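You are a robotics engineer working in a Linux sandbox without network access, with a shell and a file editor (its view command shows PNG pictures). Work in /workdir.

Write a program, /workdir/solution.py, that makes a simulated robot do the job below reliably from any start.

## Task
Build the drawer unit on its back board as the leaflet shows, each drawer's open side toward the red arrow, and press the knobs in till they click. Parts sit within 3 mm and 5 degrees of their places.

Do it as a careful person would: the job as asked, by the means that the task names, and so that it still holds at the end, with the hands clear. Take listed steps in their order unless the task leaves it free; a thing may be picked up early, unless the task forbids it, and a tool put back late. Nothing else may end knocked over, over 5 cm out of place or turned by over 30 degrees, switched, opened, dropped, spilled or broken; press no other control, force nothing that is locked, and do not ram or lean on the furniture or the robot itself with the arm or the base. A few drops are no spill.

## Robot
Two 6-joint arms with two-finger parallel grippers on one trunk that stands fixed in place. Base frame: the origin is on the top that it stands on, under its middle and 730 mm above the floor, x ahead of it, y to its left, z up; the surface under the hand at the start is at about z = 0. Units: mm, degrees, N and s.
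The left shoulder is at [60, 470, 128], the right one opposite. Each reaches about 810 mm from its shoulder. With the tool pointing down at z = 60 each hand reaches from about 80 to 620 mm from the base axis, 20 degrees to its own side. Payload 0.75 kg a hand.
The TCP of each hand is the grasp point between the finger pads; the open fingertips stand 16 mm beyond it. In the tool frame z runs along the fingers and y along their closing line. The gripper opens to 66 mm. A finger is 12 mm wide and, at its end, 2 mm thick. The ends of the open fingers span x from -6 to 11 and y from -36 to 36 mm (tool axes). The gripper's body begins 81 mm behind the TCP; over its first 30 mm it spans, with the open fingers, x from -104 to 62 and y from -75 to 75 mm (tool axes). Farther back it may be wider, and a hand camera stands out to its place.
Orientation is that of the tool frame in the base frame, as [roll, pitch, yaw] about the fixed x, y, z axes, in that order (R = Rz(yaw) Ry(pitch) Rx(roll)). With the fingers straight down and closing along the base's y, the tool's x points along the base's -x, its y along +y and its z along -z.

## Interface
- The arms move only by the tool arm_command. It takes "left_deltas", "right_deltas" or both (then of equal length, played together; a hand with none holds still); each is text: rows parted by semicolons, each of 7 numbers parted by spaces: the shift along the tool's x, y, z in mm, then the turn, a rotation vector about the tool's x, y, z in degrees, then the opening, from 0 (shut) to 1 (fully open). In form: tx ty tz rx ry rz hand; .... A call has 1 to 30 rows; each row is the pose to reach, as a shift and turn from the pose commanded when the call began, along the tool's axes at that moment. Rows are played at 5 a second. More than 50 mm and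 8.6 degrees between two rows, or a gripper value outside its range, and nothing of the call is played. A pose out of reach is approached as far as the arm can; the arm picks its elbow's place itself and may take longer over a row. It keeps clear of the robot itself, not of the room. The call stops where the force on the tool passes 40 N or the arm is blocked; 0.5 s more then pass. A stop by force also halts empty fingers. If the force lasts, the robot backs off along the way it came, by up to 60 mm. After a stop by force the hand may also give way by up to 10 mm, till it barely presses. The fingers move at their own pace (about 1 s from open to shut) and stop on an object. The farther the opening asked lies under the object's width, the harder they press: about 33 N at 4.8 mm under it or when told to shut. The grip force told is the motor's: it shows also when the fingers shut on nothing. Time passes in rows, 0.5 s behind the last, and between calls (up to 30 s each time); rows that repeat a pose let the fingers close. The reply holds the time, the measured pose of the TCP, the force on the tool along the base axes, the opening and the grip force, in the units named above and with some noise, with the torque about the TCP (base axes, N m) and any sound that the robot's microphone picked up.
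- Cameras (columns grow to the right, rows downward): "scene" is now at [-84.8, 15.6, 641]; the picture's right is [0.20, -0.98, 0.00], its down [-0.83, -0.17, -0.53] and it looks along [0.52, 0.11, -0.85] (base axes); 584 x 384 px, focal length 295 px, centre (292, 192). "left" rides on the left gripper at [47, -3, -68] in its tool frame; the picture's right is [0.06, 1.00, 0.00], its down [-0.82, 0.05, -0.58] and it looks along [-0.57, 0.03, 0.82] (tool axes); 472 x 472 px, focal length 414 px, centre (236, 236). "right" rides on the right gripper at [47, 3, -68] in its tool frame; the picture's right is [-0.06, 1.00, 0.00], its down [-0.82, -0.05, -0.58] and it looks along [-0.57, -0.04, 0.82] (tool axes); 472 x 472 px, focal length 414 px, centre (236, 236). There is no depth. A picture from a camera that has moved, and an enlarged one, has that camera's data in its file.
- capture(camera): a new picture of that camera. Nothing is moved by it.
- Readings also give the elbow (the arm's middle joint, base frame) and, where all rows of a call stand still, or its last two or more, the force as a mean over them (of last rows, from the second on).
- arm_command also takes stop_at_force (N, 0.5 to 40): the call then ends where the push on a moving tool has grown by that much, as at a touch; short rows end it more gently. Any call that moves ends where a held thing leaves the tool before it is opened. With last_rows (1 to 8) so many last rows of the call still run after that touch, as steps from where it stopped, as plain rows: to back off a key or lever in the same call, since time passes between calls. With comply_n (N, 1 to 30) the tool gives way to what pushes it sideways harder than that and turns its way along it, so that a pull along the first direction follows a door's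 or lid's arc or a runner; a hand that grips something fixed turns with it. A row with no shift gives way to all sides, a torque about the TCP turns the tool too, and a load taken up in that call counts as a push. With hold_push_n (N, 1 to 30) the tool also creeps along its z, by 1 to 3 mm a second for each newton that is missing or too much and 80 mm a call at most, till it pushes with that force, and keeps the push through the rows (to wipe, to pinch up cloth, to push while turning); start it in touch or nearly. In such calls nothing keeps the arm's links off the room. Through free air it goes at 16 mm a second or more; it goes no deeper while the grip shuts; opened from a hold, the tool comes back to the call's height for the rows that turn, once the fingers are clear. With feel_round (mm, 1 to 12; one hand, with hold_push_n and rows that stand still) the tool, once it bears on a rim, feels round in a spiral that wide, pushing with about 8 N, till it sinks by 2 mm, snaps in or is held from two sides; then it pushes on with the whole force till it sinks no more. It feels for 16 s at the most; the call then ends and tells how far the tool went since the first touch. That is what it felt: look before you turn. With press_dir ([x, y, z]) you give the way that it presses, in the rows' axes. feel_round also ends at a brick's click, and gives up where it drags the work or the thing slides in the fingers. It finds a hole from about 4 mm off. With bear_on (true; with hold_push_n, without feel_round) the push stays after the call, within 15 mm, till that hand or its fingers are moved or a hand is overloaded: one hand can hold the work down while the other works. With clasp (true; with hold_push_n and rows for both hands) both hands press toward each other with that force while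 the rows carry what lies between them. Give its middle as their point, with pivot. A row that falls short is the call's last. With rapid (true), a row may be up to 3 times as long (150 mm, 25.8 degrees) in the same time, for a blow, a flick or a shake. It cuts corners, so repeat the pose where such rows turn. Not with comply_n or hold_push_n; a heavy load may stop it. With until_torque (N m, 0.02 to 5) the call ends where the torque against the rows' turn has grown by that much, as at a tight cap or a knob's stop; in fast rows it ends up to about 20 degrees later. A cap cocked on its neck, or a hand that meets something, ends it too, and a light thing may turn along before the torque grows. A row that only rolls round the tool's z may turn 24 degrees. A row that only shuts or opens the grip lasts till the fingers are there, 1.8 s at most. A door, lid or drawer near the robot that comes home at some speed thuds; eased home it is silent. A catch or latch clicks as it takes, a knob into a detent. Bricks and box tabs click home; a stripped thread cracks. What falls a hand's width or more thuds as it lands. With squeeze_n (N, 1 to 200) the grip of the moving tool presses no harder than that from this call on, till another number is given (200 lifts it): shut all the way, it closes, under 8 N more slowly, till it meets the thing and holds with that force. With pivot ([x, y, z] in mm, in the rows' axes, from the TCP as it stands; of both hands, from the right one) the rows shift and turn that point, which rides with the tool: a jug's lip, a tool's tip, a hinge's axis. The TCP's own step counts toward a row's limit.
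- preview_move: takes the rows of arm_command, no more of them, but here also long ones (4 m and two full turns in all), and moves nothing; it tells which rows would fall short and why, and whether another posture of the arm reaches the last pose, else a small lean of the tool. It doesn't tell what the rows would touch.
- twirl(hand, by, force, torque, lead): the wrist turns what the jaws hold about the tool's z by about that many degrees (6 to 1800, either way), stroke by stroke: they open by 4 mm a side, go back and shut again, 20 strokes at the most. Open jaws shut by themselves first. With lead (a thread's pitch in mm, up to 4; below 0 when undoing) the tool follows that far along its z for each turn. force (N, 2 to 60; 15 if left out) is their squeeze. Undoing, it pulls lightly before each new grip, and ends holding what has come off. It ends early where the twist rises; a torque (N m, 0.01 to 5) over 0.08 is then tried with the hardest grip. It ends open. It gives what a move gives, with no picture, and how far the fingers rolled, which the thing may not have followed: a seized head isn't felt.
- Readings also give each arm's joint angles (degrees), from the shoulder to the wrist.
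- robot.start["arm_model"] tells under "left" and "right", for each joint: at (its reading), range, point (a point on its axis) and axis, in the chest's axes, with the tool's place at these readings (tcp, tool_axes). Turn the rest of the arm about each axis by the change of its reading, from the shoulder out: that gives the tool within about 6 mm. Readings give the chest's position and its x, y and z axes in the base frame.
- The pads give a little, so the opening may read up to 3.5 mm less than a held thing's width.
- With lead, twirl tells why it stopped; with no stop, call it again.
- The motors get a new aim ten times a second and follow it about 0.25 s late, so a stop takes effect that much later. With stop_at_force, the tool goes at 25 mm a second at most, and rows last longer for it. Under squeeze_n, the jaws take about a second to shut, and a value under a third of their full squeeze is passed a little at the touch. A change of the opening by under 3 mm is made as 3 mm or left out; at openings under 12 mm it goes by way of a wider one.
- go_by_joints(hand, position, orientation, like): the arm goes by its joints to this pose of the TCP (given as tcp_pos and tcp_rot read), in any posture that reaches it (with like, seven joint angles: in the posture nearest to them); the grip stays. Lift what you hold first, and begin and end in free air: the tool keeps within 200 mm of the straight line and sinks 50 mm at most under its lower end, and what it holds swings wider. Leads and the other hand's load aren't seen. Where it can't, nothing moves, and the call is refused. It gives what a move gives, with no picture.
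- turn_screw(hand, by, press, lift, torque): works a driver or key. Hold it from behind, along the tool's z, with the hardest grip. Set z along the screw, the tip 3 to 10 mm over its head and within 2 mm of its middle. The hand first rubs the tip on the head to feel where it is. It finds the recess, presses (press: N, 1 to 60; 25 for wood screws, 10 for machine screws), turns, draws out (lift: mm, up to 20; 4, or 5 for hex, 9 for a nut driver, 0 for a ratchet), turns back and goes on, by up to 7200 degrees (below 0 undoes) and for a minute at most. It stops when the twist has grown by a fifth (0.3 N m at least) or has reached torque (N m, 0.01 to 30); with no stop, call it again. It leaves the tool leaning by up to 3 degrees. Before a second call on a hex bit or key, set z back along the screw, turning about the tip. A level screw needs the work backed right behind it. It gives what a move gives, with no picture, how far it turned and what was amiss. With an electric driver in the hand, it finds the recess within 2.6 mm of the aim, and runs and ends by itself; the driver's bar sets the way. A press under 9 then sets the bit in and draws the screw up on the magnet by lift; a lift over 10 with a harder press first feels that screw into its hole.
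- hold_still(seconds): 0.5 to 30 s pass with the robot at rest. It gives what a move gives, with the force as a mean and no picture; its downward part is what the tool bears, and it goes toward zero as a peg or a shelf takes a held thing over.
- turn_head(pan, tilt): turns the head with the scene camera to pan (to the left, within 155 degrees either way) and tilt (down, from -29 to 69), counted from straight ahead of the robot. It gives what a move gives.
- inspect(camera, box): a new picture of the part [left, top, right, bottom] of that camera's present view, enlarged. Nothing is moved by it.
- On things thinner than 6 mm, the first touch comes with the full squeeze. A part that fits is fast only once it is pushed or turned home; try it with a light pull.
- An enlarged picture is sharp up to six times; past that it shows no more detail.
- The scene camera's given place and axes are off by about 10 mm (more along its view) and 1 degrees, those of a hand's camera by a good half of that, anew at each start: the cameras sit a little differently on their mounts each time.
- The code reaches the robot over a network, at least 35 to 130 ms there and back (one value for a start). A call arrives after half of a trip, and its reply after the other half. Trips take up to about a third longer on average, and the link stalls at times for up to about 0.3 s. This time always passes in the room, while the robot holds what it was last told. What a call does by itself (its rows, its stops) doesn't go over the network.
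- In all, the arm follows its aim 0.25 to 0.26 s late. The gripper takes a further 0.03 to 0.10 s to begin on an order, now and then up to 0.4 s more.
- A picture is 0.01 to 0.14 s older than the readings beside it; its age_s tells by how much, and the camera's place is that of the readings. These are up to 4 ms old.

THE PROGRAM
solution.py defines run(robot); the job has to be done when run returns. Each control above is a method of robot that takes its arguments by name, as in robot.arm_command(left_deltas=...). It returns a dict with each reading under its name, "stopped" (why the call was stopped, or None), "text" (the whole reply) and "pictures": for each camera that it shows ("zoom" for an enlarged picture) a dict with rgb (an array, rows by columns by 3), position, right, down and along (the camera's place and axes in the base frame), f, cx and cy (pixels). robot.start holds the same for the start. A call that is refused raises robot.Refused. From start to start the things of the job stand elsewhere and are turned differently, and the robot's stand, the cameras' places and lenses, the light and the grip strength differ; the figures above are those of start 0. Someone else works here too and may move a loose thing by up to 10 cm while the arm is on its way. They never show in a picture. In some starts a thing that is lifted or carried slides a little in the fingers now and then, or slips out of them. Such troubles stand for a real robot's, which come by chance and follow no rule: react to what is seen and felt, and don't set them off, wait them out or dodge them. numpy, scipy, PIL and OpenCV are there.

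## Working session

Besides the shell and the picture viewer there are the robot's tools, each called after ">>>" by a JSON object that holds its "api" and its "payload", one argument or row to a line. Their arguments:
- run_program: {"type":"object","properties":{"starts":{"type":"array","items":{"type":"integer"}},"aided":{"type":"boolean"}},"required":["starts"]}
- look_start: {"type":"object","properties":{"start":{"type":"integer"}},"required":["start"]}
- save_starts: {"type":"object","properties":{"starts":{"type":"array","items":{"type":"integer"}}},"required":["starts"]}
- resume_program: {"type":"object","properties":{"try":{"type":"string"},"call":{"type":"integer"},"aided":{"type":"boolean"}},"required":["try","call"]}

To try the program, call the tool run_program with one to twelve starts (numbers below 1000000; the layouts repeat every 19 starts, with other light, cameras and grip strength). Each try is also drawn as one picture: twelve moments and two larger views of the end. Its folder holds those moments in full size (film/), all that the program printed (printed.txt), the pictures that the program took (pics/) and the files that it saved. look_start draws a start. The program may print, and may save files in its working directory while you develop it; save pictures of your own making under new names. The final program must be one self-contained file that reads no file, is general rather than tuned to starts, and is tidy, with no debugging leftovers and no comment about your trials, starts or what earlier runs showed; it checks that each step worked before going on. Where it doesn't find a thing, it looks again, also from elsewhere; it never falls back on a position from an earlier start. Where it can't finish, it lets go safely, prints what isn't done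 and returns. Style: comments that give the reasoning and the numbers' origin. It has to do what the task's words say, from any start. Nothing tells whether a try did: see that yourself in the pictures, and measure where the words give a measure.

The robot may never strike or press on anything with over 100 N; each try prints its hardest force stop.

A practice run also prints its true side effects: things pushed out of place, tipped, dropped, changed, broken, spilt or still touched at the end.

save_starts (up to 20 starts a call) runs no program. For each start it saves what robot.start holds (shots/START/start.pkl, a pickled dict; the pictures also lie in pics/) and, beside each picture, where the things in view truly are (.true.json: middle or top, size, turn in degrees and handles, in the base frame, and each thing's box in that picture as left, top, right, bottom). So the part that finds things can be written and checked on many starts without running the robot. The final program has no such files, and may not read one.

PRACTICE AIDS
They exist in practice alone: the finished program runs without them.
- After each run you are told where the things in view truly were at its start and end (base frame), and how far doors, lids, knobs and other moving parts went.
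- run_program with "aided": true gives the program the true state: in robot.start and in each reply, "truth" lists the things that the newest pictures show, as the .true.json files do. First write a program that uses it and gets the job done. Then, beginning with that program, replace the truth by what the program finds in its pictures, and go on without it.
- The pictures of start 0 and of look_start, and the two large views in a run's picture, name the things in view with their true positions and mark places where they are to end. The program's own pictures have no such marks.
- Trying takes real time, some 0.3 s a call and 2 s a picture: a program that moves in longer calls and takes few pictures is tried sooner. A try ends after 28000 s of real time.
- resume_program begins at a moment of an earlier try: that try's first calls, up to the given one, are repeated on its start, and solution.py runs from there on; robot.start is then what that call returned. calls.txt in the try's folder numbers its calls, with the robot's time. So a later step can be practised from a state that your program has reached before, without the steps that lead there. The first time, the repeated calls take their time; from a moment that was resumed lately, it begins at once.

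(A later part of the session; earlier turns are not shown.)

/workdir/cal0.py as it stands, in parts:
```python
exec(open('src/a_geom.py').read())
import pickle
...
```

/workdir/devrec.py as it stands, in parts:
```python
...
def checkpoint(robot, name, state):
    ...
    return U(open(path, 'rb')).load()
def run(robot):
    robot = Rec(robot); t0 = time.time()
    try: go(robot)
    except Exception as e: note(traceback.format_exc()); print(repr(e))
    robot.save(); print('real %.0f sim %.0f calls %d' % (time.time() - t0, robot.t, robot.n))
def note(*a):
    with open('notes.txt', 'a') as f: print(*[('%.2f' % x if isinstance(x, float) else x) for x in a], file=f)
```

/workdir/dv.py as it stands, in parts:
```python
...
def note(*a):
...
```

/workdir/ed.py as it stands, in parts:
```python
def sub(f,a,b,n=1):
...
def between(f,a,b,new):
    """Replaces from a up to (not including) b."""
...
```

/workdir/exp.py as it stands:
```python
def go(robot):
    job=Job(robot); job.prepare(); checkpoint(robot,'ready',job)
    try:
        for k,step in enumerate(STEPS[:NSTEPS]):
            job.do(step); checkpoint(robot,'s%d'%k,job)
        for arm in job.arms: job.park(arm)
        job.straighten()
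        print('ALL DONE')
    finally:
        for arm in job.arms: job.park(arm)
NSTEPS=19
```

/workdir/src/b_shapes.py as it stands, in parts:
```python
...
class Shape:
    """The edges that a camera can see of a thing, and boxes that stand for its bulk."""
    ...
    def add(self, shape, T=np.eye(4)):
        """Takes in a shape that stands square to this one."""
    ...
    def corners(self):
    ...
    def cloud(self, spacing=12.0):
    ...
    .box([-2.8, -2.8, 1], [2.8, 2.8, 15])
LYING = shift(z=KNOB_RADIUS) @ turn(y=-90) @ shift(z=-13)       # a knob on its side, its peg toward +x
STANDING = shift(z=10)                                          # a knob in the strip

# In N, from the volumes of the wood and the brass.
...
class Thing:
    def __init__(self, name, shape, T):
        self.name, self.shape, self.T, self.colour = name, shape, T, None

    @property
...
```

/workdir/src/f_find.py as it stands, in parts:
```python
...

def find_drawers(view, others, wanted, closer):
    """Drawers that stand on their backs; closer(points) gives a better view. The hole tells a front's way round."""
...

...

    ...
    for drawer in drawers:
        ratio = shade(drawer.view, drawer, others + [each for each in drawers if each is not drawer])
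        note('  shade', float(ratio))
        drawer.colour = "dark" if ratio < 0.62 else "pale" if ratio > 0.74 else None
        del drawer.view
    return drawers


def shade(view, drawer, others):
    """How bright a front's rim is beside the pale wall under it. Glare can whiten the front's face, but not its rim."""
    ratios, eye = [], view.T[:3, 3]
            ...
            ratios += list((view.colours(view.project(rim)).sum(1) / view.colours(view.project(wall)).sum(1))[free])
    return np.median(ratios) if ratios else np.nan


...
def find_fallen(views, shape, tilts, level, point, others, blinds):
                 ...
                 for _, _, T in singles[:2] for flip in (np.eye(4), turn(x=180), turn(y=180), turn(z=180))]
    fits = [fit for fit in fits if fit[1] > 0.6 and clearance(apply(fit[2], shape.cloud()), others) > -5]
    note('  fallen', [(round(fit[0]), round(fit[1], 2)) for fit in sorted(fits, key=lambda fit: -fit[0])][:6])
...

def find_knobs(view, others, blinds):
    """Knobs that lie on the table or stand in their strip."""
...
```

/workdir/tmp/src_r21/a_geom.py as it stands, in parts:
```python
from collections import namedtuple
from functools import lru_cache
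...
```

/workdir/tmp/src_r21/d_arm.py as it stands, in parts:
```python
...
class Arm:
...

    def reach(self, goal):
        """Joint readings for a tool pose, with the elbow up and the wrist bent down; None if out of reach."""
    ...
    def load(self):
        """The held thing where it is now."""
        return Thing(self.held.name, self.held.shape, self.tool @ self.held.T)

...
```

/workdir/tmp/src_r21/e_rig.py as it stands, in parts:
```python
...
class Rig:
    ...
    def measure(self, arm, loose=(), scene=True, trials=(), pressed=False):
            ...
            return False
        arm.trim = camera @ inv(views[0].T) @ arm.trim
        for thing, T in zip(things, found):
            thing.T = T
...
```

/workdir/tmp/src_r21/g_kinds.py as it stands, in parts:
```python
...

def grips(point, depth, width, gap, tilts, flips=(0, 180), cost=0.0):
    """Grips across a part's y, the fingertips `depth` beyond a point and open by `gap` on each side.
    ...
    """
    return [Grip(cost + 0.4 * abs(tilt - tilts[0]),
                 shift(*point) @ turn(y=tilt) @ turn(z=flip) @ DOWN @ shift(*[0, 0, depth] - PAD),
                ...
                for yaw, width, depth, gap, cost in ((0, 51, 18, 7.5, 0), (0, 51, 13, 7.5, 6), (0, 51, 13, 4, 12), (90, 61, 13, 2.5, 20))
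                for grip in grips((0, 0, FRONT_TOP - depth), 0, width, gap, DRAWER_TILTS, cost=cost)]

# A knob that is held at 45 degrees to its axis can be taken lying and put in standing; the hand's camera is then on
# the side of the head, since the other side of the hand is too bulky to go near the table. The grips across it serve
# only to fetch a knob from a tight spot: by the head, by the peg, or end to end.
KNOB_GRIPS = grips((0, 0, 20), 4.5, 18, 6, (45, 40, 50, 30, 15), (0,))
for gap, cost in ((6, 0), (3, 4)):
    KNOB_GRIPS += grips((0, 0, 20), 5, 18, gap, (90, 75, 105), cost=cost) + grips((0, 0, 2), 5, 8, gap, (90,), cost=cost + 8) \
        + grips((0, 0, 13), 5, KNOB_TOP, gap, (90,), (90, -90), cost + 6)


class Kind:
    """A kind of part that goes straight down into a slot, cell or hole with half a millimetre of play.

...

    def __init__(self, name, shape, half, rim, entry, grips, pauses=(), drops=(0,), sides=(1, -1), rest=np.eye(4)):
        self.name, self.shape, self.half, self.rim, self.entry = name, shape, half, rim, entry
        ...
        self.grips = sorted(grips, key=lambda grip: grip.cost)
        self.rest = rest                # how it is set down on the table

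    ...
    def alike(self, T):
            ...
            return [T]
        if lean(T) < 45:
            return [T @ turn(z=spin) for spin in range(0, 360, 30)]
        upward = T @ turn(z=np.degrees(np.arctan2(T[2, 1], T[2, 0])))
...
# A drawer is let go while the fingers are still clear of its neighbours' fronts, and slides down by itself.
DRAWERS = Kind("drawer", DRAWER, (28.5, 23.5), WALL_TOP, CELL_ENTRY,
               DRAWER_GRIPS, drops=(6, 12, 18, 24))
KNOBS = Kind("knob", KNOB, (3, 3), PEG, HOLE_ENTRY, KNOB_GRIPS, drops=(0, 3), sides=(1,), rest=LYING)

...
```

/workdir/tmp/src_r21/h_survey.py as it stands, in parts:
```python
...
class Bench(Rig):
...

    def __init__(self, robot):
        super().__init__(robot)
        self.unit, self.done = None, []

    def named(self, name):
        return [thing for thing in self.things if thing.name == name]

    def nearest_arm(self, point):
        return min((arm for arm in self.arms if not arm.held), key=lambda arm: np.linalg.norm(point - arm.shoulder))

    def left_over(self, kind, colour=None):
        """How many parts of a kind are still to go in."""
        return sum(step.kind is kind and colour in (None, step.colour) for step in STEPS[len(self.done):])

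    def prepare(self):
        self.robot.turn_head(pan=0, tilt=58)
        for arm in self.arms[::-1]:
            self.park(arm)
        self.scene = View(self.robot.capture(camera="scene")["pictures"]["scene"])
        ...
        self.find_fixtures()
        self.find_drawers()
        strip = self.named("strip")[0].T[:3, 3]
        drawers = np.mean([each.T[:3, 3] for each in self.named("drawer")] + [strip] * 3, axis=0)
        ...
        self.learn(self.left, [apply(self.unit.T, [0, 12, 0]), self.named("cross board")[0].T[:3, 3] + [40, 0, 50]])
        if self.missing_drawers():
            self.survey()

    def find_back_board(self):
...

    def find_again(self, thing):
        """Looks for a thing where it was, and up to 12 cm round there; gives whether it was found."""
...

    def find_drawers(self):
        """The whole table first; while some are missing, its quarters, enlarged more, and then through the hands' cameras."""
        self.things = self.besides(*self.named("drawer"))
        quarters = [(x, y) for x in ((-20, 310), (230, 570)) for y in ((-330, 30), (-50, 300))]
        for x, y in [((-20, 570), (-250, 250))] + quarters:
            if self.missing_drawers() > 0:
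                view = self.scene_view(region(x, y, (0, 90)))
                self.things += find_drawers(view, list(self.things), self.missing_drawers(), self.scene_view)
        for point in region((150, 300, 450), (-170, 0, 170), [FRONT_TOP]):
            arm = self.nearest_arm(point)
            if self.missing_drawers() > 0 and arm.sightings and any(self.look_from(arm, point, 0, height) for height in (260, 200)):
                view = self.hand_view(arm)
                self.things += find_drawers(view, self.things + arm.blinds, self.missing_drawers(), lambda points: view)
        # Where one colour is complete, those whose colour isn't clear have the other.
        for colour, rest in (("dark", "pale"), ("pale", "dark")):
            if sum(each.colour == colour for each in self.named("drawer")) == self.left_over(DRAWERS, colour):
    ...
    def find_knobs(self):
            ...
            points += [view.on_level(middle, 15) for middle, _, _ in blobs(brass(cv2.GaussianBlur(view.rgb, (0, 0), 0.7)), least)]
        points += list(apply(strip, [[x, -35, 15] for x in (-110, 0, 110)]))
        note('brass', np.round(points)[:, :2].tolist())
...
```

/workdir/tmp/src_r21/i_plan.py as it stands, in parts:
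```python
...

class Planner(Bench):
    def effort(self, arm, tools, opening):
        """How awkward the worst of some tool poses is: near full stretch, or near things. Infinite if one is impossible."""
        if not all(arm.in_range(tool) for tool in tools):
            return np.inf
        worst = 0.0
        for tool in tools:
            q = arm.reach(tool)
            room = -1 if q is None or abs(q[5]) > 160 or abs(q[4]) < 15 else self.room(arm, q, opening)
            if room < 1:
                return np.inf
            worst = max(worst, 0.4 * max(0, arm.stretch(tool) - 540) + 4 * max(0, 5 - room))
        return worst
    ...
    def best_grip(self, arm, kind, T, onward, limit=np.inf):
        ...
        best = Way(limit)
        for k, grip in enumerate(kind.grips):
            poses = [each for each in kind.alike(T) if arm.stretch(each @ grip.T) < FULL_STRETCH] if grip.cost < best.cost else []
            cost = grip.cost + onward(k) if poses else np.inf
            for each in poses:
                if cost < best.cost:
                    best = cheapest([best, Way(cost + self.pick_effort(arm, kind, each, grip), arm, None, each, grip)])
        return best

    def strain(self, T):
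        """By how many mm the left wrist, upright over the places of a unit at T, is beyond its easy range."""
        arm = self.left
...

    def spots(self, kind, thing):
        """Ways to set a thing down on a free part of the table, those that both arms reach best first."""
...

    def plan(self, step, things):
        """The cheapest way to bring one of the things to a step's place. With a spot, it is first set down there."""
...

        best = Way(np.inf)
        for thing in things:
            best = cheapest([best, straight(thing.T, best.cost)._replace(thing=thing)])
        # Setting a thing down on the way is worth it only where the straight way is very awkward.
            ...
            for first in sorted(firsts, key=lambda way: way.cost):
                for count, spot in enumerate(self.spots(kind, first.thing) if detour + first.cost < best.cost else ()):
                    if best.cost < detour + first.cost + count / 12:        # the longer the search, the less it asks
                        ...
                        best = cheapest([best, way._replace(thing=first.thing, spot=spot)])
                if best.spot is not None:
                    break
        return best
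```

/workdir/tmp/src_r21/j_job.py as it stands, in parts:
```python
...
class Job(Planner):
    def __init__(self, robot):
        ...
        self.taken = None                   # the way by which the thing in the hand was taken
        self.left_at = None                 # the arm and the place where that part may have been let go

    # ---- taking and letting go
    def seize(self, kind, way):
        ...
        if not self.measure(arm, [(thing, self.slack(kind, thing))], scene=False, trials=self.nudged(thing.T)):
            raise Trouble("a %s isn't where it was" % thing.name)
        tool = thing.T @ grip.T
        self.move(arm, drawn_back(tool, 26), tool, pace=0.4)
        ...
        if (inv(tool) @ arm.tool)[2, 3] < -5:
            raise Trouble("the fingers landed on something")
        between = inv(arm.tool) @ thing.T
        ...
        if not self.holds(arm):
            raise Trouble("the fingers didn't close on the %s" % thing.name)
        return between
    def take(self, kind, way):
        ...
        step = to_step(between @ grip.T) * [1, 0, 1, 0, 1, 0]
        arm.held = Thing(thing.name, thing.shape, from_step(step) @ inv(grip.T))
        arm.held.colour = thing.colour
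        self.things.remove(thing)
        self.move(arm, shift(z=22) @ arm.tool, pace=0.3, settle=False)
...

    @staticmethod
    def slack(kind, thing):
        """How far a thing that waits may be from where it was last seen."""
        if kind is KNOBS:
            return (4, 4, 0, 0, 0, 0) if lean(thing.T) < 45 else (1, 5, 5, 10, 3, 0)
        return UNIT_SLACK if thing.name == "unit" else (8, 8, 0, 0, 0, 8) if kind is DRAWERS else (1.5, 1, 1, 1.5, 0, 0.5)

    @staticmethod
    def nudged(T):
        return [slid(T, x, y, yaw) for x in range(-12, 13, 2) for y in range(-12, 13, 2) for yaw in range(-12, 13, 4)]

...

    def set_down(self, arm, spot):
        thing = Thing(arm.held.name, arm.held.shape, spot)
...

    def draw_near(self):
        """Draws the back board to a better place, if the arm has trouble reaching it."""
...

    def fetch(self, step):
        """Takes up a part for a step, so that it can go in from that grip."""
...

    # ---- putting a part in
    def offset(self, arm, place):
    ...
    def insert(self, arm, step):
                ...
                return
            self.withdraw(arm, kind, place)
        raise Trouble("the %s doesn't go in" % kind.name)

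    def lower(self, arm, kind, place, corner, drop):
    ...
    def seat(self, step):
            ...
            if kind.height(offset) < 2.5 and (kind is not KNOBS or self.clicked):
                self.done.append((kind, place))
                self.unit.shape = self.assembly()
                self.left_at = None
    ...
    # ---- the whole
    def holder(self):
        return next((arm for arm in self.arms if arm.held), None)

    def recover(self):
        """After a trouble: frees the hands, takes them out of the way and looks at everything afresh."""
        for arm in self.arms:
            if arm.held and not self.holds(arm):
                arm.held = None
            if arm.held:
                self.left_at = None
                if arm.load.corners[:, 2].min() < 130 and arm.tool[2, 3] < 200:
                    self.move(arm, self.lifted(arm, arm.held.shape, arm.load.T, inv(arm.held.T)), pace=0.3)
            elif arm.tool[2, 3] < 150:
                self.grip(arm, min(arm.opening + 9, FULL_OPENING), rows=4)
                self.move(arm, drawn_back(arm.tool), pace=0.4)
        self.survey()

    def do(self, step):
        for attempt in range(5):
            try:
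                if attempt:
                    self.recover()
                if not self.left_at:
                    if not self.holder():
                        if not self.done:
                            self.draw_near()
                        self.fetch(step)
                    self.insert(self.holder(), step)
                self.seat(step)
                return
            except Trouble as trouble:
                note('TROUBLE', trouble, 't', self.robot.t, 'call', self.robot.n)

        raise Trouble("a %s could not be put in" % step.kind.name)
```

View /workdir/tmp/board.png

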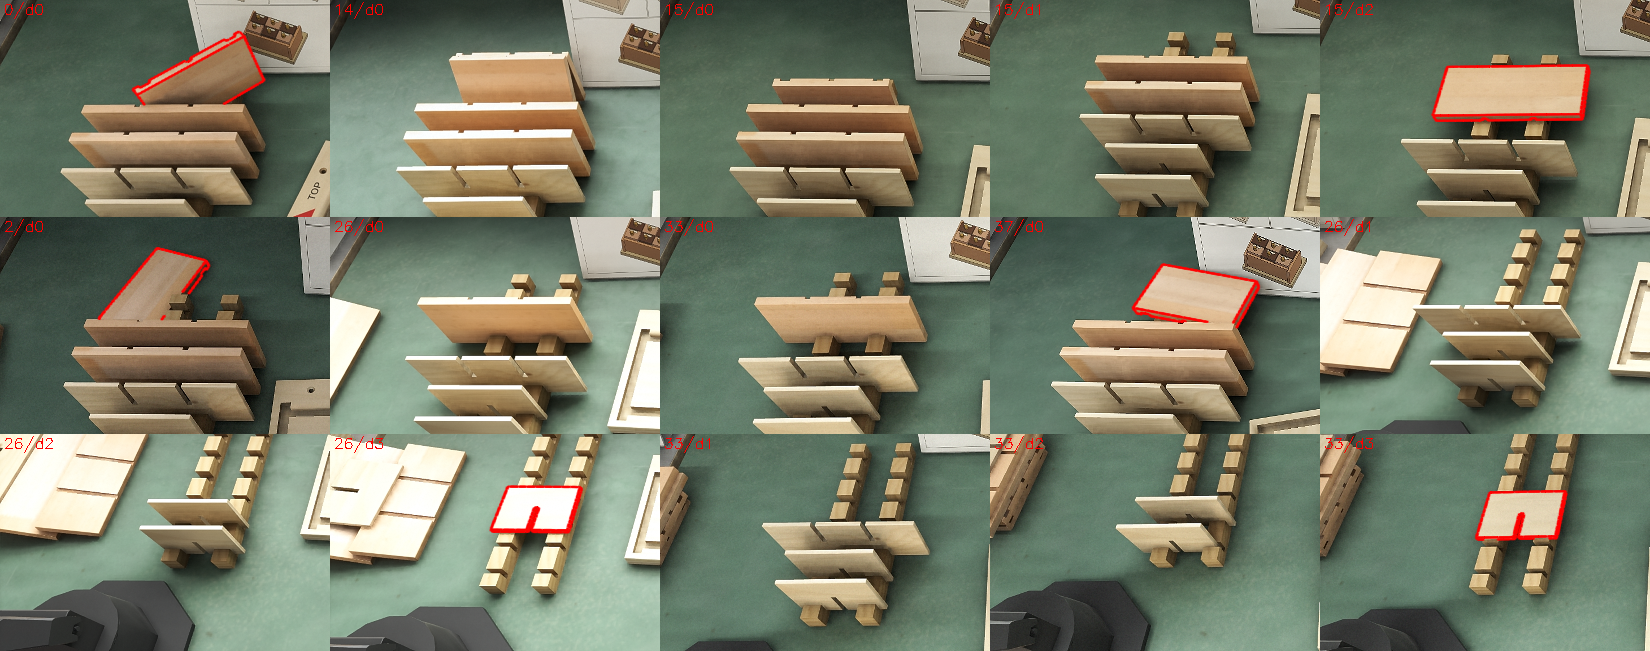

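```bash
cd /workdir; cat > t.py <<'E'
from ed import *
# ---- shapes
sub('b_shapes.py','''    def __init__(self, name, shape, T):
        self.name, self.shape, self.T, self.colour = name, shape, T, None
''','''    def __init__(self, name, shape, T, colour=None, fallen=False):
        self.name, self.shape, self.T, self.colour, self.fallen = name, shape, T, colour, fallen
''')
sub('b_shapes.py','''LYING = shift(z=KNOB_RADIUS) @ turn(y=-90) @ shift(z=-13)       # a knob on its side, its peg toward +x
STANDING = shift(z=10)                                          # a knob in the strip
''','''LYING = shift(z=KNOB_RADIUS) @ turn(y=-90) @ shift(z=-13)       # a knob on its side, its peg toward +x
KNOB_ABOUT_NECK = Shape().add(KNOB, shift(z=-15))
''')
# ---- arm
sub('d_arm.py','''    def reach(self, goal):''','''    def awkwardness(self, q, goal):
        """0 for an easy posture; it rises toward each limit, so that a hold that is a little off still leaves a way."""
        # The waist turned in, the wrist's roll and bend at their ends, its axes in line, the hand folded onto the shoulder.
        spare = min((WAIST_LIMIT - 1.8 - q[0]) / 4, (168 - abs(q[5])) / 24, (self.limits[4, 1] - 2 - q[4]) / 8,
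                    (abs(q[4]) - 12) / 14, (150 - q[2]) / 12)
        return np.inf if spare < 0 else 14 * max(0, 1 - spare) + 0.4 * max(0, self.stretch(goal) - 540)

    def reach(self, goal):''')
# ---- rig
sub('e_rig.py','''        arm.trim = camera @ inv(views[0].T) @ arm.trim
        for thing, T in zip(things, found):''','''        if arm.held and arm.held.shape is KNOB:         # its spin about its own axis doesn't show
            found[-1] = found[-1] @ turn(z=-heading(inv(arm.load.T) @ found[-1]))
        arm.trim = camera @ inv(views[0].T) @ arm.trim
        for thing, T in zip(things, found):''')
sub('d_arm.py','''return Thing(self.held.name, self.held.shape, self.tool @ self.held.T)''','''return Thing(self.held.name, self.held.shape, self.tool @ self.held.T, self.held.colour)''')
# ---- find
sub('f_find.py','''        ratio = shade(drawer.view, drawer, others + [each for each in drawers if each is not drawer])
        note('  shade', float(ratio))
        drawer.colour = "dark" if ratio < 0.62 else "pale" if ratio > 0.74 else None
''','''        drawer.colour = shade(drawer.view, drawer, others + [each for each in drawers if each is not drawer])
''')
sub('f_find.py','''"""How bright a front's rim is beside the pale wall under it. Glare can whiten the front's face, but not its rim."""''','''"""A front's colour, if clear, by its rim beside the pale wall under it. Glare can whiten the face, but not the rim."""''')
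sub('f_find.py','''    return np.median(ratios) if ratios else np.nan
''','''    ratio = np.median(ratios) if ratios else np.nan
    note('  shade', float(ratio))
    return "dark" if ratio < 0.62 else "pale" if ratio > 0.74 else None
''')
sub('f_find.py','''    fits = [fit for fit in fits if fit[1] > 0.6 and clearance(apply(fit[2], shape.cloud()), others) > -5]''',
'''    solid = [thing for thing in others if thing.shape is not RAILS]         # the rails' slots aren't in their shape
    fits = [fit for fit in fits if fit[1] > 0.7 and clearance(apply(fit[2], shape.cloud()), solid) > -4]''')
between('f_find.py','def find_knobs(',None,'''def level_under(spot, things):
    """The height of the highest top over a spot of the table."""
    tops = [0.0]
    for thing in things:
        x, y, _ = apply(inv(thing.T), spot)
        tops += [thing.T[2, 3] + high[2] for low, high in thing.shape.boxes if low[0] < x < high[0] and low[1] < y < high[1]]
    return max(tops)


# How a knob may rest: the turn of its axis from upright, the height of its neck, and the share of its edges to be found.
# It lies on its head's side or tipped onto its peg; a fallen one may have its peg up, on something or in the air.
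KNOB_RESTS = [(90, 9, 0.5), (70, 8.5, 0.65), (115, 12, 0.7), (140, 13, 0.7), (180, 11, 0.7)]


def find_knobs(view, others, blinds):
    """Knobs that stand in their strip's holes, or rest on the table, the strip or the unit."""
    found, pixel = [], np.linalg.norm(view.on_level(view.size / 2, 0) - view.T[:3, 3]) / view.f
    mask = brass(cv2.GaussianBlur(view.rgb, (0, 0), 1.0))
    for (middle, area, _), level in product(blobs(mask, 50 / pixel ** 2), (0, 17, BACK_THICK + FRONT_TOP)):
        reach = [np.sqrt(area) * pixel * 0.6 + 4] * 2
        for tilt, height, least in KNOB_RESTS + [(0, 8, 0.5)] * (level == 17):
            spot = view.on_level(middle, level + height + 5 * (tilt == 0)) * [1, 1, 0]
            if abs(level_under(spot, others) - level) < 2:
                T, yaws = shift(*spot + [0, 0, level + height]) @ turn(y=-tilt), np.arange(0, 360, 15) if tilt % 180 else [0]
                for T in search(view, KNOB_ABOUT_NECK, T, reach, yaws, 1.5, count=4 if least == 0.5 else 2, apart=4):
                    share, T = settle(view, KNOB_ABOUT_NECK, T, others + blinds, (4, 2.5, 1.5))
                    if share > max(least, 0.7 * (level > 0 and tilt > 0)):
                        found.append((share - 0.3 * least, T @ shift(z=-15)))
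    knobs = []
    for share, T in sorted(found, key=lambda f: -f[0]):
        if not any(same_knob(knob.T, T) for knob in knobs):
            knobs.append(Thing("knob", KNOB, T))
            knobs[-1].share = share
    return knobs


def same_knob(first, second):
    """Whether two poses have their heads, which are 18 mm thick, in one place."""
    return np.linalg.norm(apply(first, [0, 0, 20]) - apply(second, [0, 0, 20])) < 16
''')
# ---- kinds
sub('g_kinds.py','''                for grip in grips((0, 0, FRONT_TOP - depth), 0, width, gap, DRAWER_TILTS, cost=cost)]
''','''                for grip in grips((0, 0, FRONT_TOP - depth), 0, width, gap, DRAWER_TILTS, cost=cost)]
# One that has fallen may have to be laid elsewhere first: by its middle out of a tight spot, by its back if that is up.
DRAWER_GRIPS += [grip._replace(T=turn(z=yaw) @ grip.T)
                 for yaw, width, z, tilts in ((90, 57, 45, (90, -90, 70, -70)), (0, 47, 45, (90, -90)), (90, 57, 18, (135, -135, 150, -150)))
                 for grip in grips((0, 0, z), 0, width, 4.5, tilts, cost=60, lean_cost=0)]
DRAWER_RESTS = [np.eye(4)] + [shift(z=depth) @ turn(x=90) @ turn(z=yaw) @ shift(z=-44) for yaw, depth in ((0, 24.5), (180, 24.5), (90, 29.5), (-90, 29.5))]
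''')
sub('g_kinds.py','def grips(point, depth, width, gap, tilts, flips=(0, 180), cost=0.0):','def grips(point, depth, width, gap, tilts, flips=(0, 180), cost=0.0, lean_cost=0.4):')
sub('g_kinds.py','Grip(cost + 0.4 * abs(tilt - tilts[0]),','Grip(cost + lean_cost * abs(tilt - tilts[0]),')
between('g_kinds.py','# A knob that is held at 45','class Kind:','''# A knob that is held at 45 degrees to its axis can be taken lying and put in standing; the hand's camera is then on
# the side of the head, since the other side of the hand is too bulky to go near the table. The grips across it serve
# mainly to fetch a knob from a tight spot: by the head, by the neck, or end to end. The last are for one on its head.
KNOB_GRIPS = grips((0, 0, 20), 4.5, 18, 6, (45, 40, 50, 30, 15), (0,))
for gap, cost in ((6, 8), (3, 12)):
    KNOB_GRIPS += grips((0, 0, 20), 5, 18, gap, (90, 75, 105), cost=cost, lean_cost=0.1) \\
        + grips((0, 0, 2), 5, 12, gap, (90,), cost=cost + 10) + grips((0, 0, 13), 5, KNOB_TOP, gap, (90,), (90, -90), cost + 6)
KNOB_GRIPS += grips((0, 0, 18), 4, 18, 6, (135, 150, 120), cost=25)


''')
sub('g_kinds.py','''sides=(1, -1), rest=np.eye(4)):''','''sides=(1, -1), rests=(np.eye(4),)):''')
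sub('g_kinds.py','''        self.rest = rest                # how it is set down on the table''','''        self.rests = rests              # how it is set down on the table; the first way is the proper one''')
sub('g_kinds.py','''        if lean(T) < 45:
            return [T @ turn(z=spin)''','''        if abs(T[2, 2]) > 0.9:
            return [T @ turn(z=spin)''')
sub('g_kinds.py','''CELL_ENTRY,
               DRAWER_GRIPS, drops=(6, 12, 18, 24))''','''CELL_ENTRY, DRAWER_GRIPS, drops=(6, 12, 18, 24), rests=DRAWER_RESTS)''')
sub('g_kinds.py','sides=(1,), rest=LYING)','sides=(1,), rests=[LYING])\nKINDS = {kind.name: kind for kind in (SIDES, CROSSES, LONGS, SHORTS, DRAWERS, KNOBS)}')
# ---- survey
between('h_survey.py','    def __init__(self, robot):','    def named(','''    def __init__(self, robot):
        super().__init__(robot)
        self.unit, self.done, self.todo = None, [], list(STEPS)
        self.lost = []                      # the parts that have got away, where they were last seen
        self.left_at = None                 # the arm and the place where the present step's part may have been let go

    def holder(self):
        return next((arm for arm in self.arms if arm.held), None)

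''')
between('h_survey.py','    def left_over(','    def prepare(','''    def left_over(self, kind, colour=None):
        """How many parts of a kind are still to be taken up."""
        return sum(step.kind is kind and colour in (None, step.colour) for step in self.todo[bool(self.holder() or self.left_at):])

    def missing(self, kind):
        return max(0, self.left_over(kind) - len(self.named(kind.name)))

''')
sub('h_survey.py','''        if self.missing_drawers():
            self.survey()
''','''        self.find_drawers()
''')
between('h_survey.py','    def find_again(','    def find_drawers(','''    def still_there(self, thing):
        """Looks for a thing where it was; gives whether it was found."""
        view, others = self.scene_view(thing.corners, margin=8), self.besides(thing) + self.left.blinds + self.right.blinds
        share, T = max((settle(view, thing.shape, thing.T, others, reaches) for reaches in ((4, 2.5, 1.5), (10, 7, 4, 2.5, 1.5))),
                       key=lambda fit: fit[0])
        note('again', thing.name, share, to_step(inv(thing.T) @ T))
        if share > 0.7:
            thing.T = T
        return share > 0.7

    def find_unit(self):
        """Looks for the unit where it was, and up to 12 cm round there."""
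        unit = self.unit
        if not self.still_there(unit):
            view = self.scene_view(unit.corners, margin=60)
            share, T = best_of(view, unit.shape, search(view, unit.shape, unit.T, (120, 120), np.arange(-60, 61, 4), 4, 3, 12))
            if share < 0.4:
                raise Trouble("the unit isn't to be seen")
            view = self.scene_view(apply(T, unit.shape.corners()), margin=8)
            unit.T = settle(view, unit.shape, T, self.besides(unit), (8, 5, 3, 1.5))[1]

    def find_part(self, part):
        """Looks round where a board or a drawer was, from the head and from above; gives whether it was found."""
        for arm in self.arms:
            self.park(arm)
        point = part.corners.mean(0) * [1, 1, 0] + [0, 0, 30]
        views = [self.scene_view(point + region((-170, 170), (-170, 170), (-30, 60)))]
        arm, blinds = self.nearest_arm(point), [self.left.blinds + self.right.blinds]
        if any(self.look_from(arm, point, turned, height) for height in (230, 180) for turned in (0, 60, -60)):
            views.append(self.hand_view(arm))
            blinds.append(arm.blinds)
        if part.shape is DRAWER:
            tilts, level = [turn(*axis * angle) for axis in np.eye(3)[:2] for angle in range(0, 181, 15)], 0
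        else:
            tilts, level = [turn(x=angle) for angle in range(-90, 91, 15)], RAIL_TOP / 2
        T = find_fallen(views, part.shape, tilts, level, point, self.things, blinds)
        if T is None:
            return False
        if part.shape in (SIDE_BOARD, CROSS_BOARD) and T[2, 2] < 0:         # these are alike at both edges
            T = T @ shift(z=83) @ turn(y=180)
        part.T, part.fallen = T, part.shape is not DRAWER or lean(T) > 4 or abs(T[2, 3]) > 5
        if not part.fallen:
            part.T = flat(*T[:2, 3], heading(T))
            part.colour = shade(views[0], part, self.things + blinds[0]) or part.colour
        note('found', part.name, part.T[:3, 3], lean(T), part.colour)
        self.things.append(part)
        return True

''')
between('h_survey.py','''    def find_drawers(''','''        # Where one colour is complete''','''    def find_drawers(self):
        """While some are missing: the whole table, then its quarters, enlarged more, and then through the hands' cameras."""
        quarters = [(x, y) for x in ((-20, 310), (230, 570)) for y in ((-330, 30), (-50, 300))]
        for x, y in [((-20, 570), (-250, 250))] + quarters:
            if self.missing(DRAWERS):
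                for arm in self.arms:
                    self.park(arm)
                view = self.scene_view(region(x, y, (0, 90)))
                self.things += find_drawers(view, list(self.things), self.missing(DRAWERS), self.scene_view)
        for point in region((150, 300, 450), (-170, 0, 170), [FRONT_TOP]):
            arm = self.nearest_arm(point)
            if self.missing(DRAWERS) and arm.sightings and any(self.look_from(arm, point, 0, height) for height in (260, 200)):
                view = self.hand_view(arm)
                self.things += find_drawers(view, self.things + arm.blinds, self.missing(DRAWERS), lambda points: view)
''')
between('h_survey.py','''        points += list(apply(strip, [[x, -35, 15]''',None,'''        points = [(point, 90) for point in points if not any(inside(point, each, 3) for each in self.things if each.name in ("tray", "unit"))]
        # Then where the scene camera can't see them: behind the strip, and round where one has fallen.
        points += [(point, 90) for point in apply(strip, [[x, -35, 15] for x in (-110, 0, 110)])]
        points += [(part.T[:3, 3] * [1, 1, 0] + [x, y, 15], 200) for part in self.lost if part.shape is KNOB
                   for x, y in ((0, 0), (110, 0), (-110, 0), (0, 110), (0, -110))]
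        note('brass', [np.round(point[:2]).tolist() for point, _ in points])
        looked = []
        for point, height in points:
            if not self.missing(KNOBS):
                break
            if any(inside(point, each, 3) for each in self.named("knob")) or any(np.linalg.norm(point - each) < 25 for each in looked):
                continue
            looked.append(point)
            arm = self.nearest_arm(point)
            if any(self.look_from(arm, point, turned, height + more) for more in (0, 80) for turned in (0, 90, -90)):
                for knob in find_knobs(self.hand_view(arm), self.besides(*self.named("knob")), arm.blinds):
                    if not any(same_knob(knob.T, each.T) for each in self.named("knob")):
                        note('  knob', knob.T[:3, 3], knob.T[:3, 2], knob.share)
                        self.things.append(knob)

    def lose(self, thing):
        self.things = self.besides(thing)
        self.lost.append(thing)

    def survey(self):
        """Looks at all that may have been moved. Knobs are looked for when they are needed."""
        for arm in self.arms:
            self.park(arm)
        self.find_unit()
        self.things = self.besides(*self.named("knob"))
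        for thing in list(self.things):
            if thing.name in KINDS and not self.still_there(thing):
                self.lose(thing)
        self.lost = [part for part in self.lost
                     if part.shape is KNOB or self.missing(KINDS[part.name]) and not self.find_part(part)]
        self.find_drawers()
''')
# ---- plan
sub('i_plan.py','''            room = -1 if q is None or abs(q[5]) > 160 or abs(q[4]) < 15 else self.room(arm, q, opening)
            if room < 1:
                return np.inf
            worst = max(worst, 0.4 * max(0, arm.stretch(tool) - 540) + 4 * max(0, 5 - room))''','''            awkward = np.inf if q is None else arm.awkwardness(q, tool)
            room = -1 if awkward == np.inf else self.room(arm, q, opening)
            if room < 1:
                return np.inf
            worst = max(worst, awkward + 4 * max(0, 5 - room))''')
sub('i_plan.py','''near full stretch, or near things.''','''near the arm's limits, or near things.''')
between('i_plan.py','''        for k, grip in enumerate(kind.grips):
            poses =''','    def strain(','''        for k, grip in enumerate(kind.grips):
            cost = grip.cost + self.mistrust[arm.side, id(grip)]
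            for each in kind.alike(T):
                if cost < best.cost and lean(each @ grip.T) > 95:
                    pick = cost + self.pick_effort(arm, kind, each, grip)
                    if pick < best.cost:
                        best = cheapest([best, Way(pick + onward(k), arm, None, each, grip)])
        return best

''')
sub('i_plan.py','''class Planner(Bench):
''','''class Planner(Bench):
    def __init__(self, robot):
        super().__init__(robot)
        self.mistrust = Counter()           # extra costs for the grips that have gone wrong

''')
sub('a_geom.py','from collections import namedtuple','from collections import Counter, namedtuple')
between('i_plan.py','    def spots(','    def plan(','''    def spots(self, kind, thing, rest):
        """Ways to set a thing down on a free part of the table, those that both arms reach best first."""
        radius = np.ptp(apply(rest, kind.shape.corners()), axis=0)[:2].max() / 2 + 14
        disc = np.array([[r * np.cos(a), r * np.sin(a), 8] for a in np.arange(12) * np.pi / 6 for r in (radius, radius / 2)])
        spots = [np.array([x, y, 0]) for x in range(110, 480, 35) for y in range(-245, 260, 35)]
        # Within 230 mm of the base, a point midway between the arms needs their waists turned in too far.
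        spots.sort(key=lambda spot: max(np.linalg.norm(spot - arm.shoulder) for arm in self.arms) + max(0, 230 - spot[0]) / 3)
        others = self.besides(thing)
        return [flat(*spot[:2], yaw) @ rest for spot in spots if clearance(spot + disc, others) > 15 for yaw in range(0, 360, 30)]

    def free_spot(self, arm, kind, grip, thing=None):
        """The effort and the pose to set down a thing that is held so."""
        best = (np.inf, None)
        for cost, rest in zip([0] + [60] * len(kind.rests), kind.rests):
            for count, spot in enumerate(self.spots(kind, thing, rest) if lean(rest @ grip.T) > 115 and cost < best[0] else ()):
                if best[0] < cost + count / 12:         # the longer the search, the less it asks
                    break
                best = cheapest([best, (cost + self.pick_effort(arm, kind, spot, grip), spot)])
        return best

    def rescue(self, kind, thing):
        """The way to set a fallen thing on a free spot."""
        spot = lru_cache(maxsize=None)(lambda arm, k: self.free_spot(arm, kind, kind.grips[k], thing))
        way = cheapest([self.best_grip(arm, kind, thing.T, lambda k: 100 + spot(arm, k)[0]) for arm in self.arms])
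        if way.arm:
            way = way._replace(thing=thing, spot=spot(way.arm, [grip is way.grip for grip in kind.grips].index(True))[1])
        return way

''')
sub('i_plan.py','''        best = Way(np.inf)
        for thing in things:
            best = cheapest([best, straight(thing.T, best.cost)._replace(thing=thing)])''','''        # A fallen drawer's way round is sure only once it stands again.
        best, fallen = Way(np.inf), [thing for thing in things if thing.fallen and kind is DRAWERS]
        things = [thing for thing in things if thing not in fallen]
        for thing in things:
            best = cheapest([best, straight(thing.T, best.cost)._replace(thing=thing)])''')
sub('i_plan.py','self.spots(kind, first.thing) if','self.spots(kind, first.thing, kind.rests[0]) if')
sub('i_plan.py','''                if best.spot is not None:
                    break
        return best''','''                if best.spot is not None:
                    break
        return best if best.arm else cheapest([best] + [self.rescue(kind, thing) for thing in fallen])

    def choose(self):
        """The way to do one of the steps of the kind that is due; that step becomes the first on the list."""
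        kind, best, chosen = self.todo[0].kind, Way(np.inf), 0
        for k, step in enumerate(self.todo):
            if step.kind is kind and best.cost > 70:
                way = self.plan(step, [thing for thing in self.named(kind.name) if thing.colour == step.colour])
                if way.cost < best.cost:
                    best, chosen = way, k
        self.todo.insert(0, self.todo.pop(chosen))
        return best''')
# ---- job
sub('j_job.py','''        self.left_at = None                 # the arm and the place where that part may have been let go
''','')
sub('j_job.py','''            raise Trouble("a %s isn't where it was" % thing.name)
        tool''','''            if thing is not self.unit:
                self.lose(thing)
            raise Trouble("a %s isn't where it was" % thing.name)
        tool''')
sub('j_job.py','''            raise Trouble("the fingers landed on something")''','''            self.mistrust[arm.side, id(grip)] += 15
            raise Trouble("the fingers landed on something")''')
sub('j_job.py','''            raise Trouble("the fingers didn't close on the %s" % thing.name)''','''            self.mistrust[arm.side, id(grip)] += 15
            raise Trouble("the fingers didn't close on the %s" % thing.name)''')
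sub('j_job.py','''        arm.held = Thing(thing.name, thing.shape, from_step(step) @ inv(grip.T))
        arm.held.colour = thing.colour
''','''        arm.held = Thing(thing.name, thing.shape, from_step(step) @ inv(grip.T), thing.colour)
''')
between('j_job.py','''        if kind is KNOBS:
            return (4, 4''','''    @staticmethod
    def nudged''','''        if kind is KNOBS:
            return (4, 4, 0, 0, 0, 0) if abs(thing.T[2, 2]) > 0.9 else (1.5, 5, 5, 10, 5, 0)
        if thing.fallen:
            return 4, 4, 4, 4, 4, 4
        return UNIT_SLACK if thing.name == "unit" else (8, 8, 0, 0, 0, 8) if kind is DRAWERS else (1.5, 1, 1, 1.5, 0, 0.5)

''')
between('j_job.py','    def set_down(','    def draw_near(','''    def set_down(self, arm, spot=None):
        """Sets the held part down on a spot; or on any free one, if the hold is not as that spot needs."""
        kind, held = KINDS[arm.held.name], arm.held
        grip = self.taken.grip._replace(T=inv(held.T))
        if spot is None or self.pick_effort(arm, kind, spot, grip) == np.inf:
            spot = self.free_spot(arm, kind, grip)[1]
        if spot is None:
            raise Trouble("there is no room to set the %s down" % kind.name)
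        self.travel(arm, self.lifted(arm, kind.shape, spot, grip.T), settle=False)
        self.move(arm, shift(z=25) @ spot @ grip.T, pace=0.8)
        seen = self.measure(arm, scene=False)
        tool = spot @ inv(held.T)
        self.press(arm, [(shift(z=4) @ tool, [0, 0, 0], spot[:3, 3], 5), (tool, [0, 0, -1.5], spot[:3, 3], 4),
                         (tool, [0, 0, -1.5], spot[:3, 3], 2)])
        note('  set down', to_step(inv(spot) @ arm.load.T))
        miss = arm.load.T[:3, 3] - spot[:3, 3]
        if miss[2] > (6 if seen else 20):
            raise Trouble("something is in the way where the %s was to be set down" % kind.name)
        self.let_go(arm)
        thing = Thing(kind.name, kind.shape, shift(*miss[:2]) @ spot, held.colour)
        self.things.append(thing)
        if self.taken.thing.fallen or not seen:
            self.lose(thing)
            self.survey()

''')
between('j_job.py','    def fetch(','    # ---- putting a part in','''    def fetch(self):
        """Takes up a part that is due, so that it can go in from that grip."""
        kind = self.todo[0].kind
        for _ in range(5):
            if kind is KNOBS and not self.named("knob"):
                self.find_knobs()
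            way = self.choose()
            note('plan', kind.name, self.todo[0].colour, way.cost, way.arm and (way.arm.side, way.thing.T[:3, 3], round(180 - lean(way.T @ way.grip.T)),
                 way.grip.width, way.spot is not None and way.spot[:3, 3]), 't', self.robot.t, 'call', self.robot.n)
            if not way.arm:
                raise Trouble("no %s is %s" % (kind.name, "within reach" if self.named(kind.name) else "to be seen"))
            self.take(kind, way)
            if way.spot is None:
                return
            self.set_down(way.arm, way.spot)
        raise Trouble("the %s can't be brought within reach" % kind.name)

''')
sub('j_job.py','''                self.left_at = None
                raise Trouble("the %s isn't in its place" % kind.name)''','''                self.left_at = None
                self.lose(Thing(kind.name, kind.shape, self.unit.T @ place, step.colour))
                raise Trouble("the %s isn't in its place" % kind.name)''')
sub('j_job.py','''                self.done.append((kind, place))
''','''                self.done.append((self.todo.pop(0).kind, place))
''')
sub('j_job.py','''            self.withdraw(arm, kind, place)
        raise''','''            self.withdraw(arm, kind, place)
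            self.left_at = None
        raise''')
between('j_job.py','    def holder(self):',None,'''    def recover(self):
        """After a trouble: frees the hands, takes them out of the way and looks at everything afresh."""
        for arm in self.arms:
            if arm.held and not self.holds(arm):
                if not self.left_at:
                    self.lose(arm.load)
                arm.held = None
            if arm.held:
                self.left_at = None
                if arm.load.corners[:, 2].min() < 130 and arm.tool[2, 3] < 200:
                    self.move(arm, self.lifted(arm, arm.held.shape, arm.load.T, inv(arm.held.T)), pace=0.3)
            elif arm.tool[2, 3] < 150:
                self.grip(arm, min(arm.opening + 9, FULL_OPENING), rows=4)
                self.move(arm, drawn_back(arm.tool), pace=0.4)
        self.survey()

    def next_step(self, troubles):
        """Puts in the part that is due, going on from wherever the last trouble left it."""
        arm = self.holder()
        if arm and troubles > 1 and arm.held.shape in (DRAWER, KNOB):       # it goes better with a fresh hold
            self.mistrust[arm.side, id(self.taken.grip)] += 15
            self.set_down(arm)
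        if not self.left_at:
            if not self.holder():
                if not self.done:
                    self.draw_near()
                self.fetch()
            self.insert(self.holder(), self.todo[0])
        self.seat(self.todo[0])

    def persist(self, action):
        """Tries an action until it works, seven times at the most."""
        for troubles in range(7):
            try:
                if troubles:
                    self.recover()
                return action(troubles)
            except Trouble as trouble:
                note('TROUBLE', trouble, 't', self.robot.t, 'call', self.robot.n)
                last = trouble
        raise last

    def finish(self, troubles):
        for arm in self.arms:
            self.park(arm)
        self.find_unit()
        self.straighten()

    def give_up(self):
        """Sets down what is held and takes the hands away."""
        self.recover()
        if self.holder():
            self.set_down(self.holder())
        for arm in self.arms:
            self.park(arm)
''')
open('src/z_run.py','w').write('''

def run(robot):
    job = Job(robot)
    try:
        job.prepare()
        while job.todo:
            job.persist(job.next_step)
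        job.persist(job.finish)
        print("The drawer unit is built.")
    except Trouble as trouble:
        left = Counter(step.kind.name for step in job.todo)
        print("Not finished, since %s. Not put in: %s." % (trouble, ", ".join("%d x %s" % (n, name) for name, n in left.items()) or "nothing"))
        try:
            job.give_up()
        except Trouble as trouble:
            print("The hands could not be cleared, since %s." % trouble)
''')
open('exp.py','w').write('''def go(robot):
    job=Job(robot); job.prepare(); checkpoint(robot,'ready',job); rest(robot,job)
def rest(robot,job):
    try:
        while job.todo:
            job.persist(job.next_step); checkpoint(robot,'s%d'%(len(job.done)-1),job)
        job.persist(job.finish)
        print('ALL DONE')
    except Trouble as e:
        print('FAILED',e); job.give_up()
''')
E
python3 t.py; grep -n "STANDING\|missing_drawers\|find_again\|\.rest\b" src/* tw.py; python3 -m pyflakes --version 2>/dev/null; ./build.sh exp.py
```

```text
tw.py:14:        if k in (0,4): T=shift(210+50*k,ry-600)@STANDING
2269 solution.py
```

```bash
cd /workdir && ls && wc -l src/* && cat build.sh && cat exp.py && cat src/z_run.py
```

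```text
__pycache__
build.sh
cal0.py
ck.py
devlib.py
devrec.py
dg.py
drops.py
dv.py
ed.py
exp.py
exp1.py
exp_drop.py
exp_m.py
fr.py
fr2.py
meas.py
mont.py
pfit.py
pics
rp.sh
runs
shots
slide.py
sn.py
solution.py
src
srv0.py
srv1.py
srv2.py
start0
summ.py
t.py
t1.py
t2.py
t3.py
t4.py
t5.py
t6.py
tm.py
tmp
tw.py
vis0.py
    69 src/a_geom.py
   208 src/b_shapes.py
   265 src/c_vision.py
   254 src/d_arm.py
   263 src/e_rig.py
   153 src/f_find.py
   176 src/g_kinds.py
   211 src/h_survey.py
   191 src/i_plan.py
   415 src/j_job.py
    17 src/z_run.py
  2222 total
#!/bin/bash
# build.sh [exp.py]: with an argument, a development build
cd /workdir
if [ -n "$1" ]; then cat src/[a-y]_*.py devrec.py "$1" > solution.py; else cat src/[a-z]_*.py > solution.py; fi
python3 -m py_compile solution.py && wc -l solution.py
def go(robot):
    job=Job(robot); job.prepare(); checkpoint(robot,'ready',job); rest(robot,job)
def rest(robot,job):
    try:
        while job.todo:
            job.persist(job.next_step); checkpoint(robot,'s%d'%(len(job.done)-1),job)
        job.persist(job.finish)
        print('ALL DONE')
    except Trouble as e:
        print('FAILED',e); job.give_up()


def run(robot):
    job = Job(robot)
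    try:
        job.prepare()
        while job.todo:
            job.persist(job.next_step)
        job.persist(job.finish)
        print("The drawer unit is built.")
    except Trouble as trouble:
        left = Counter(step.kind.name for step in job.todo)
        print("Not finished, since %s. Not put in: %s." % (trouble, ", ".join("%d x %s" % (n, name) for name, n in left.items()) or "nothing"))
        try:
            job.give_up()
        except Trouble as trouble:
            print("The hands could not be cleared, since %s." % trouble)
```

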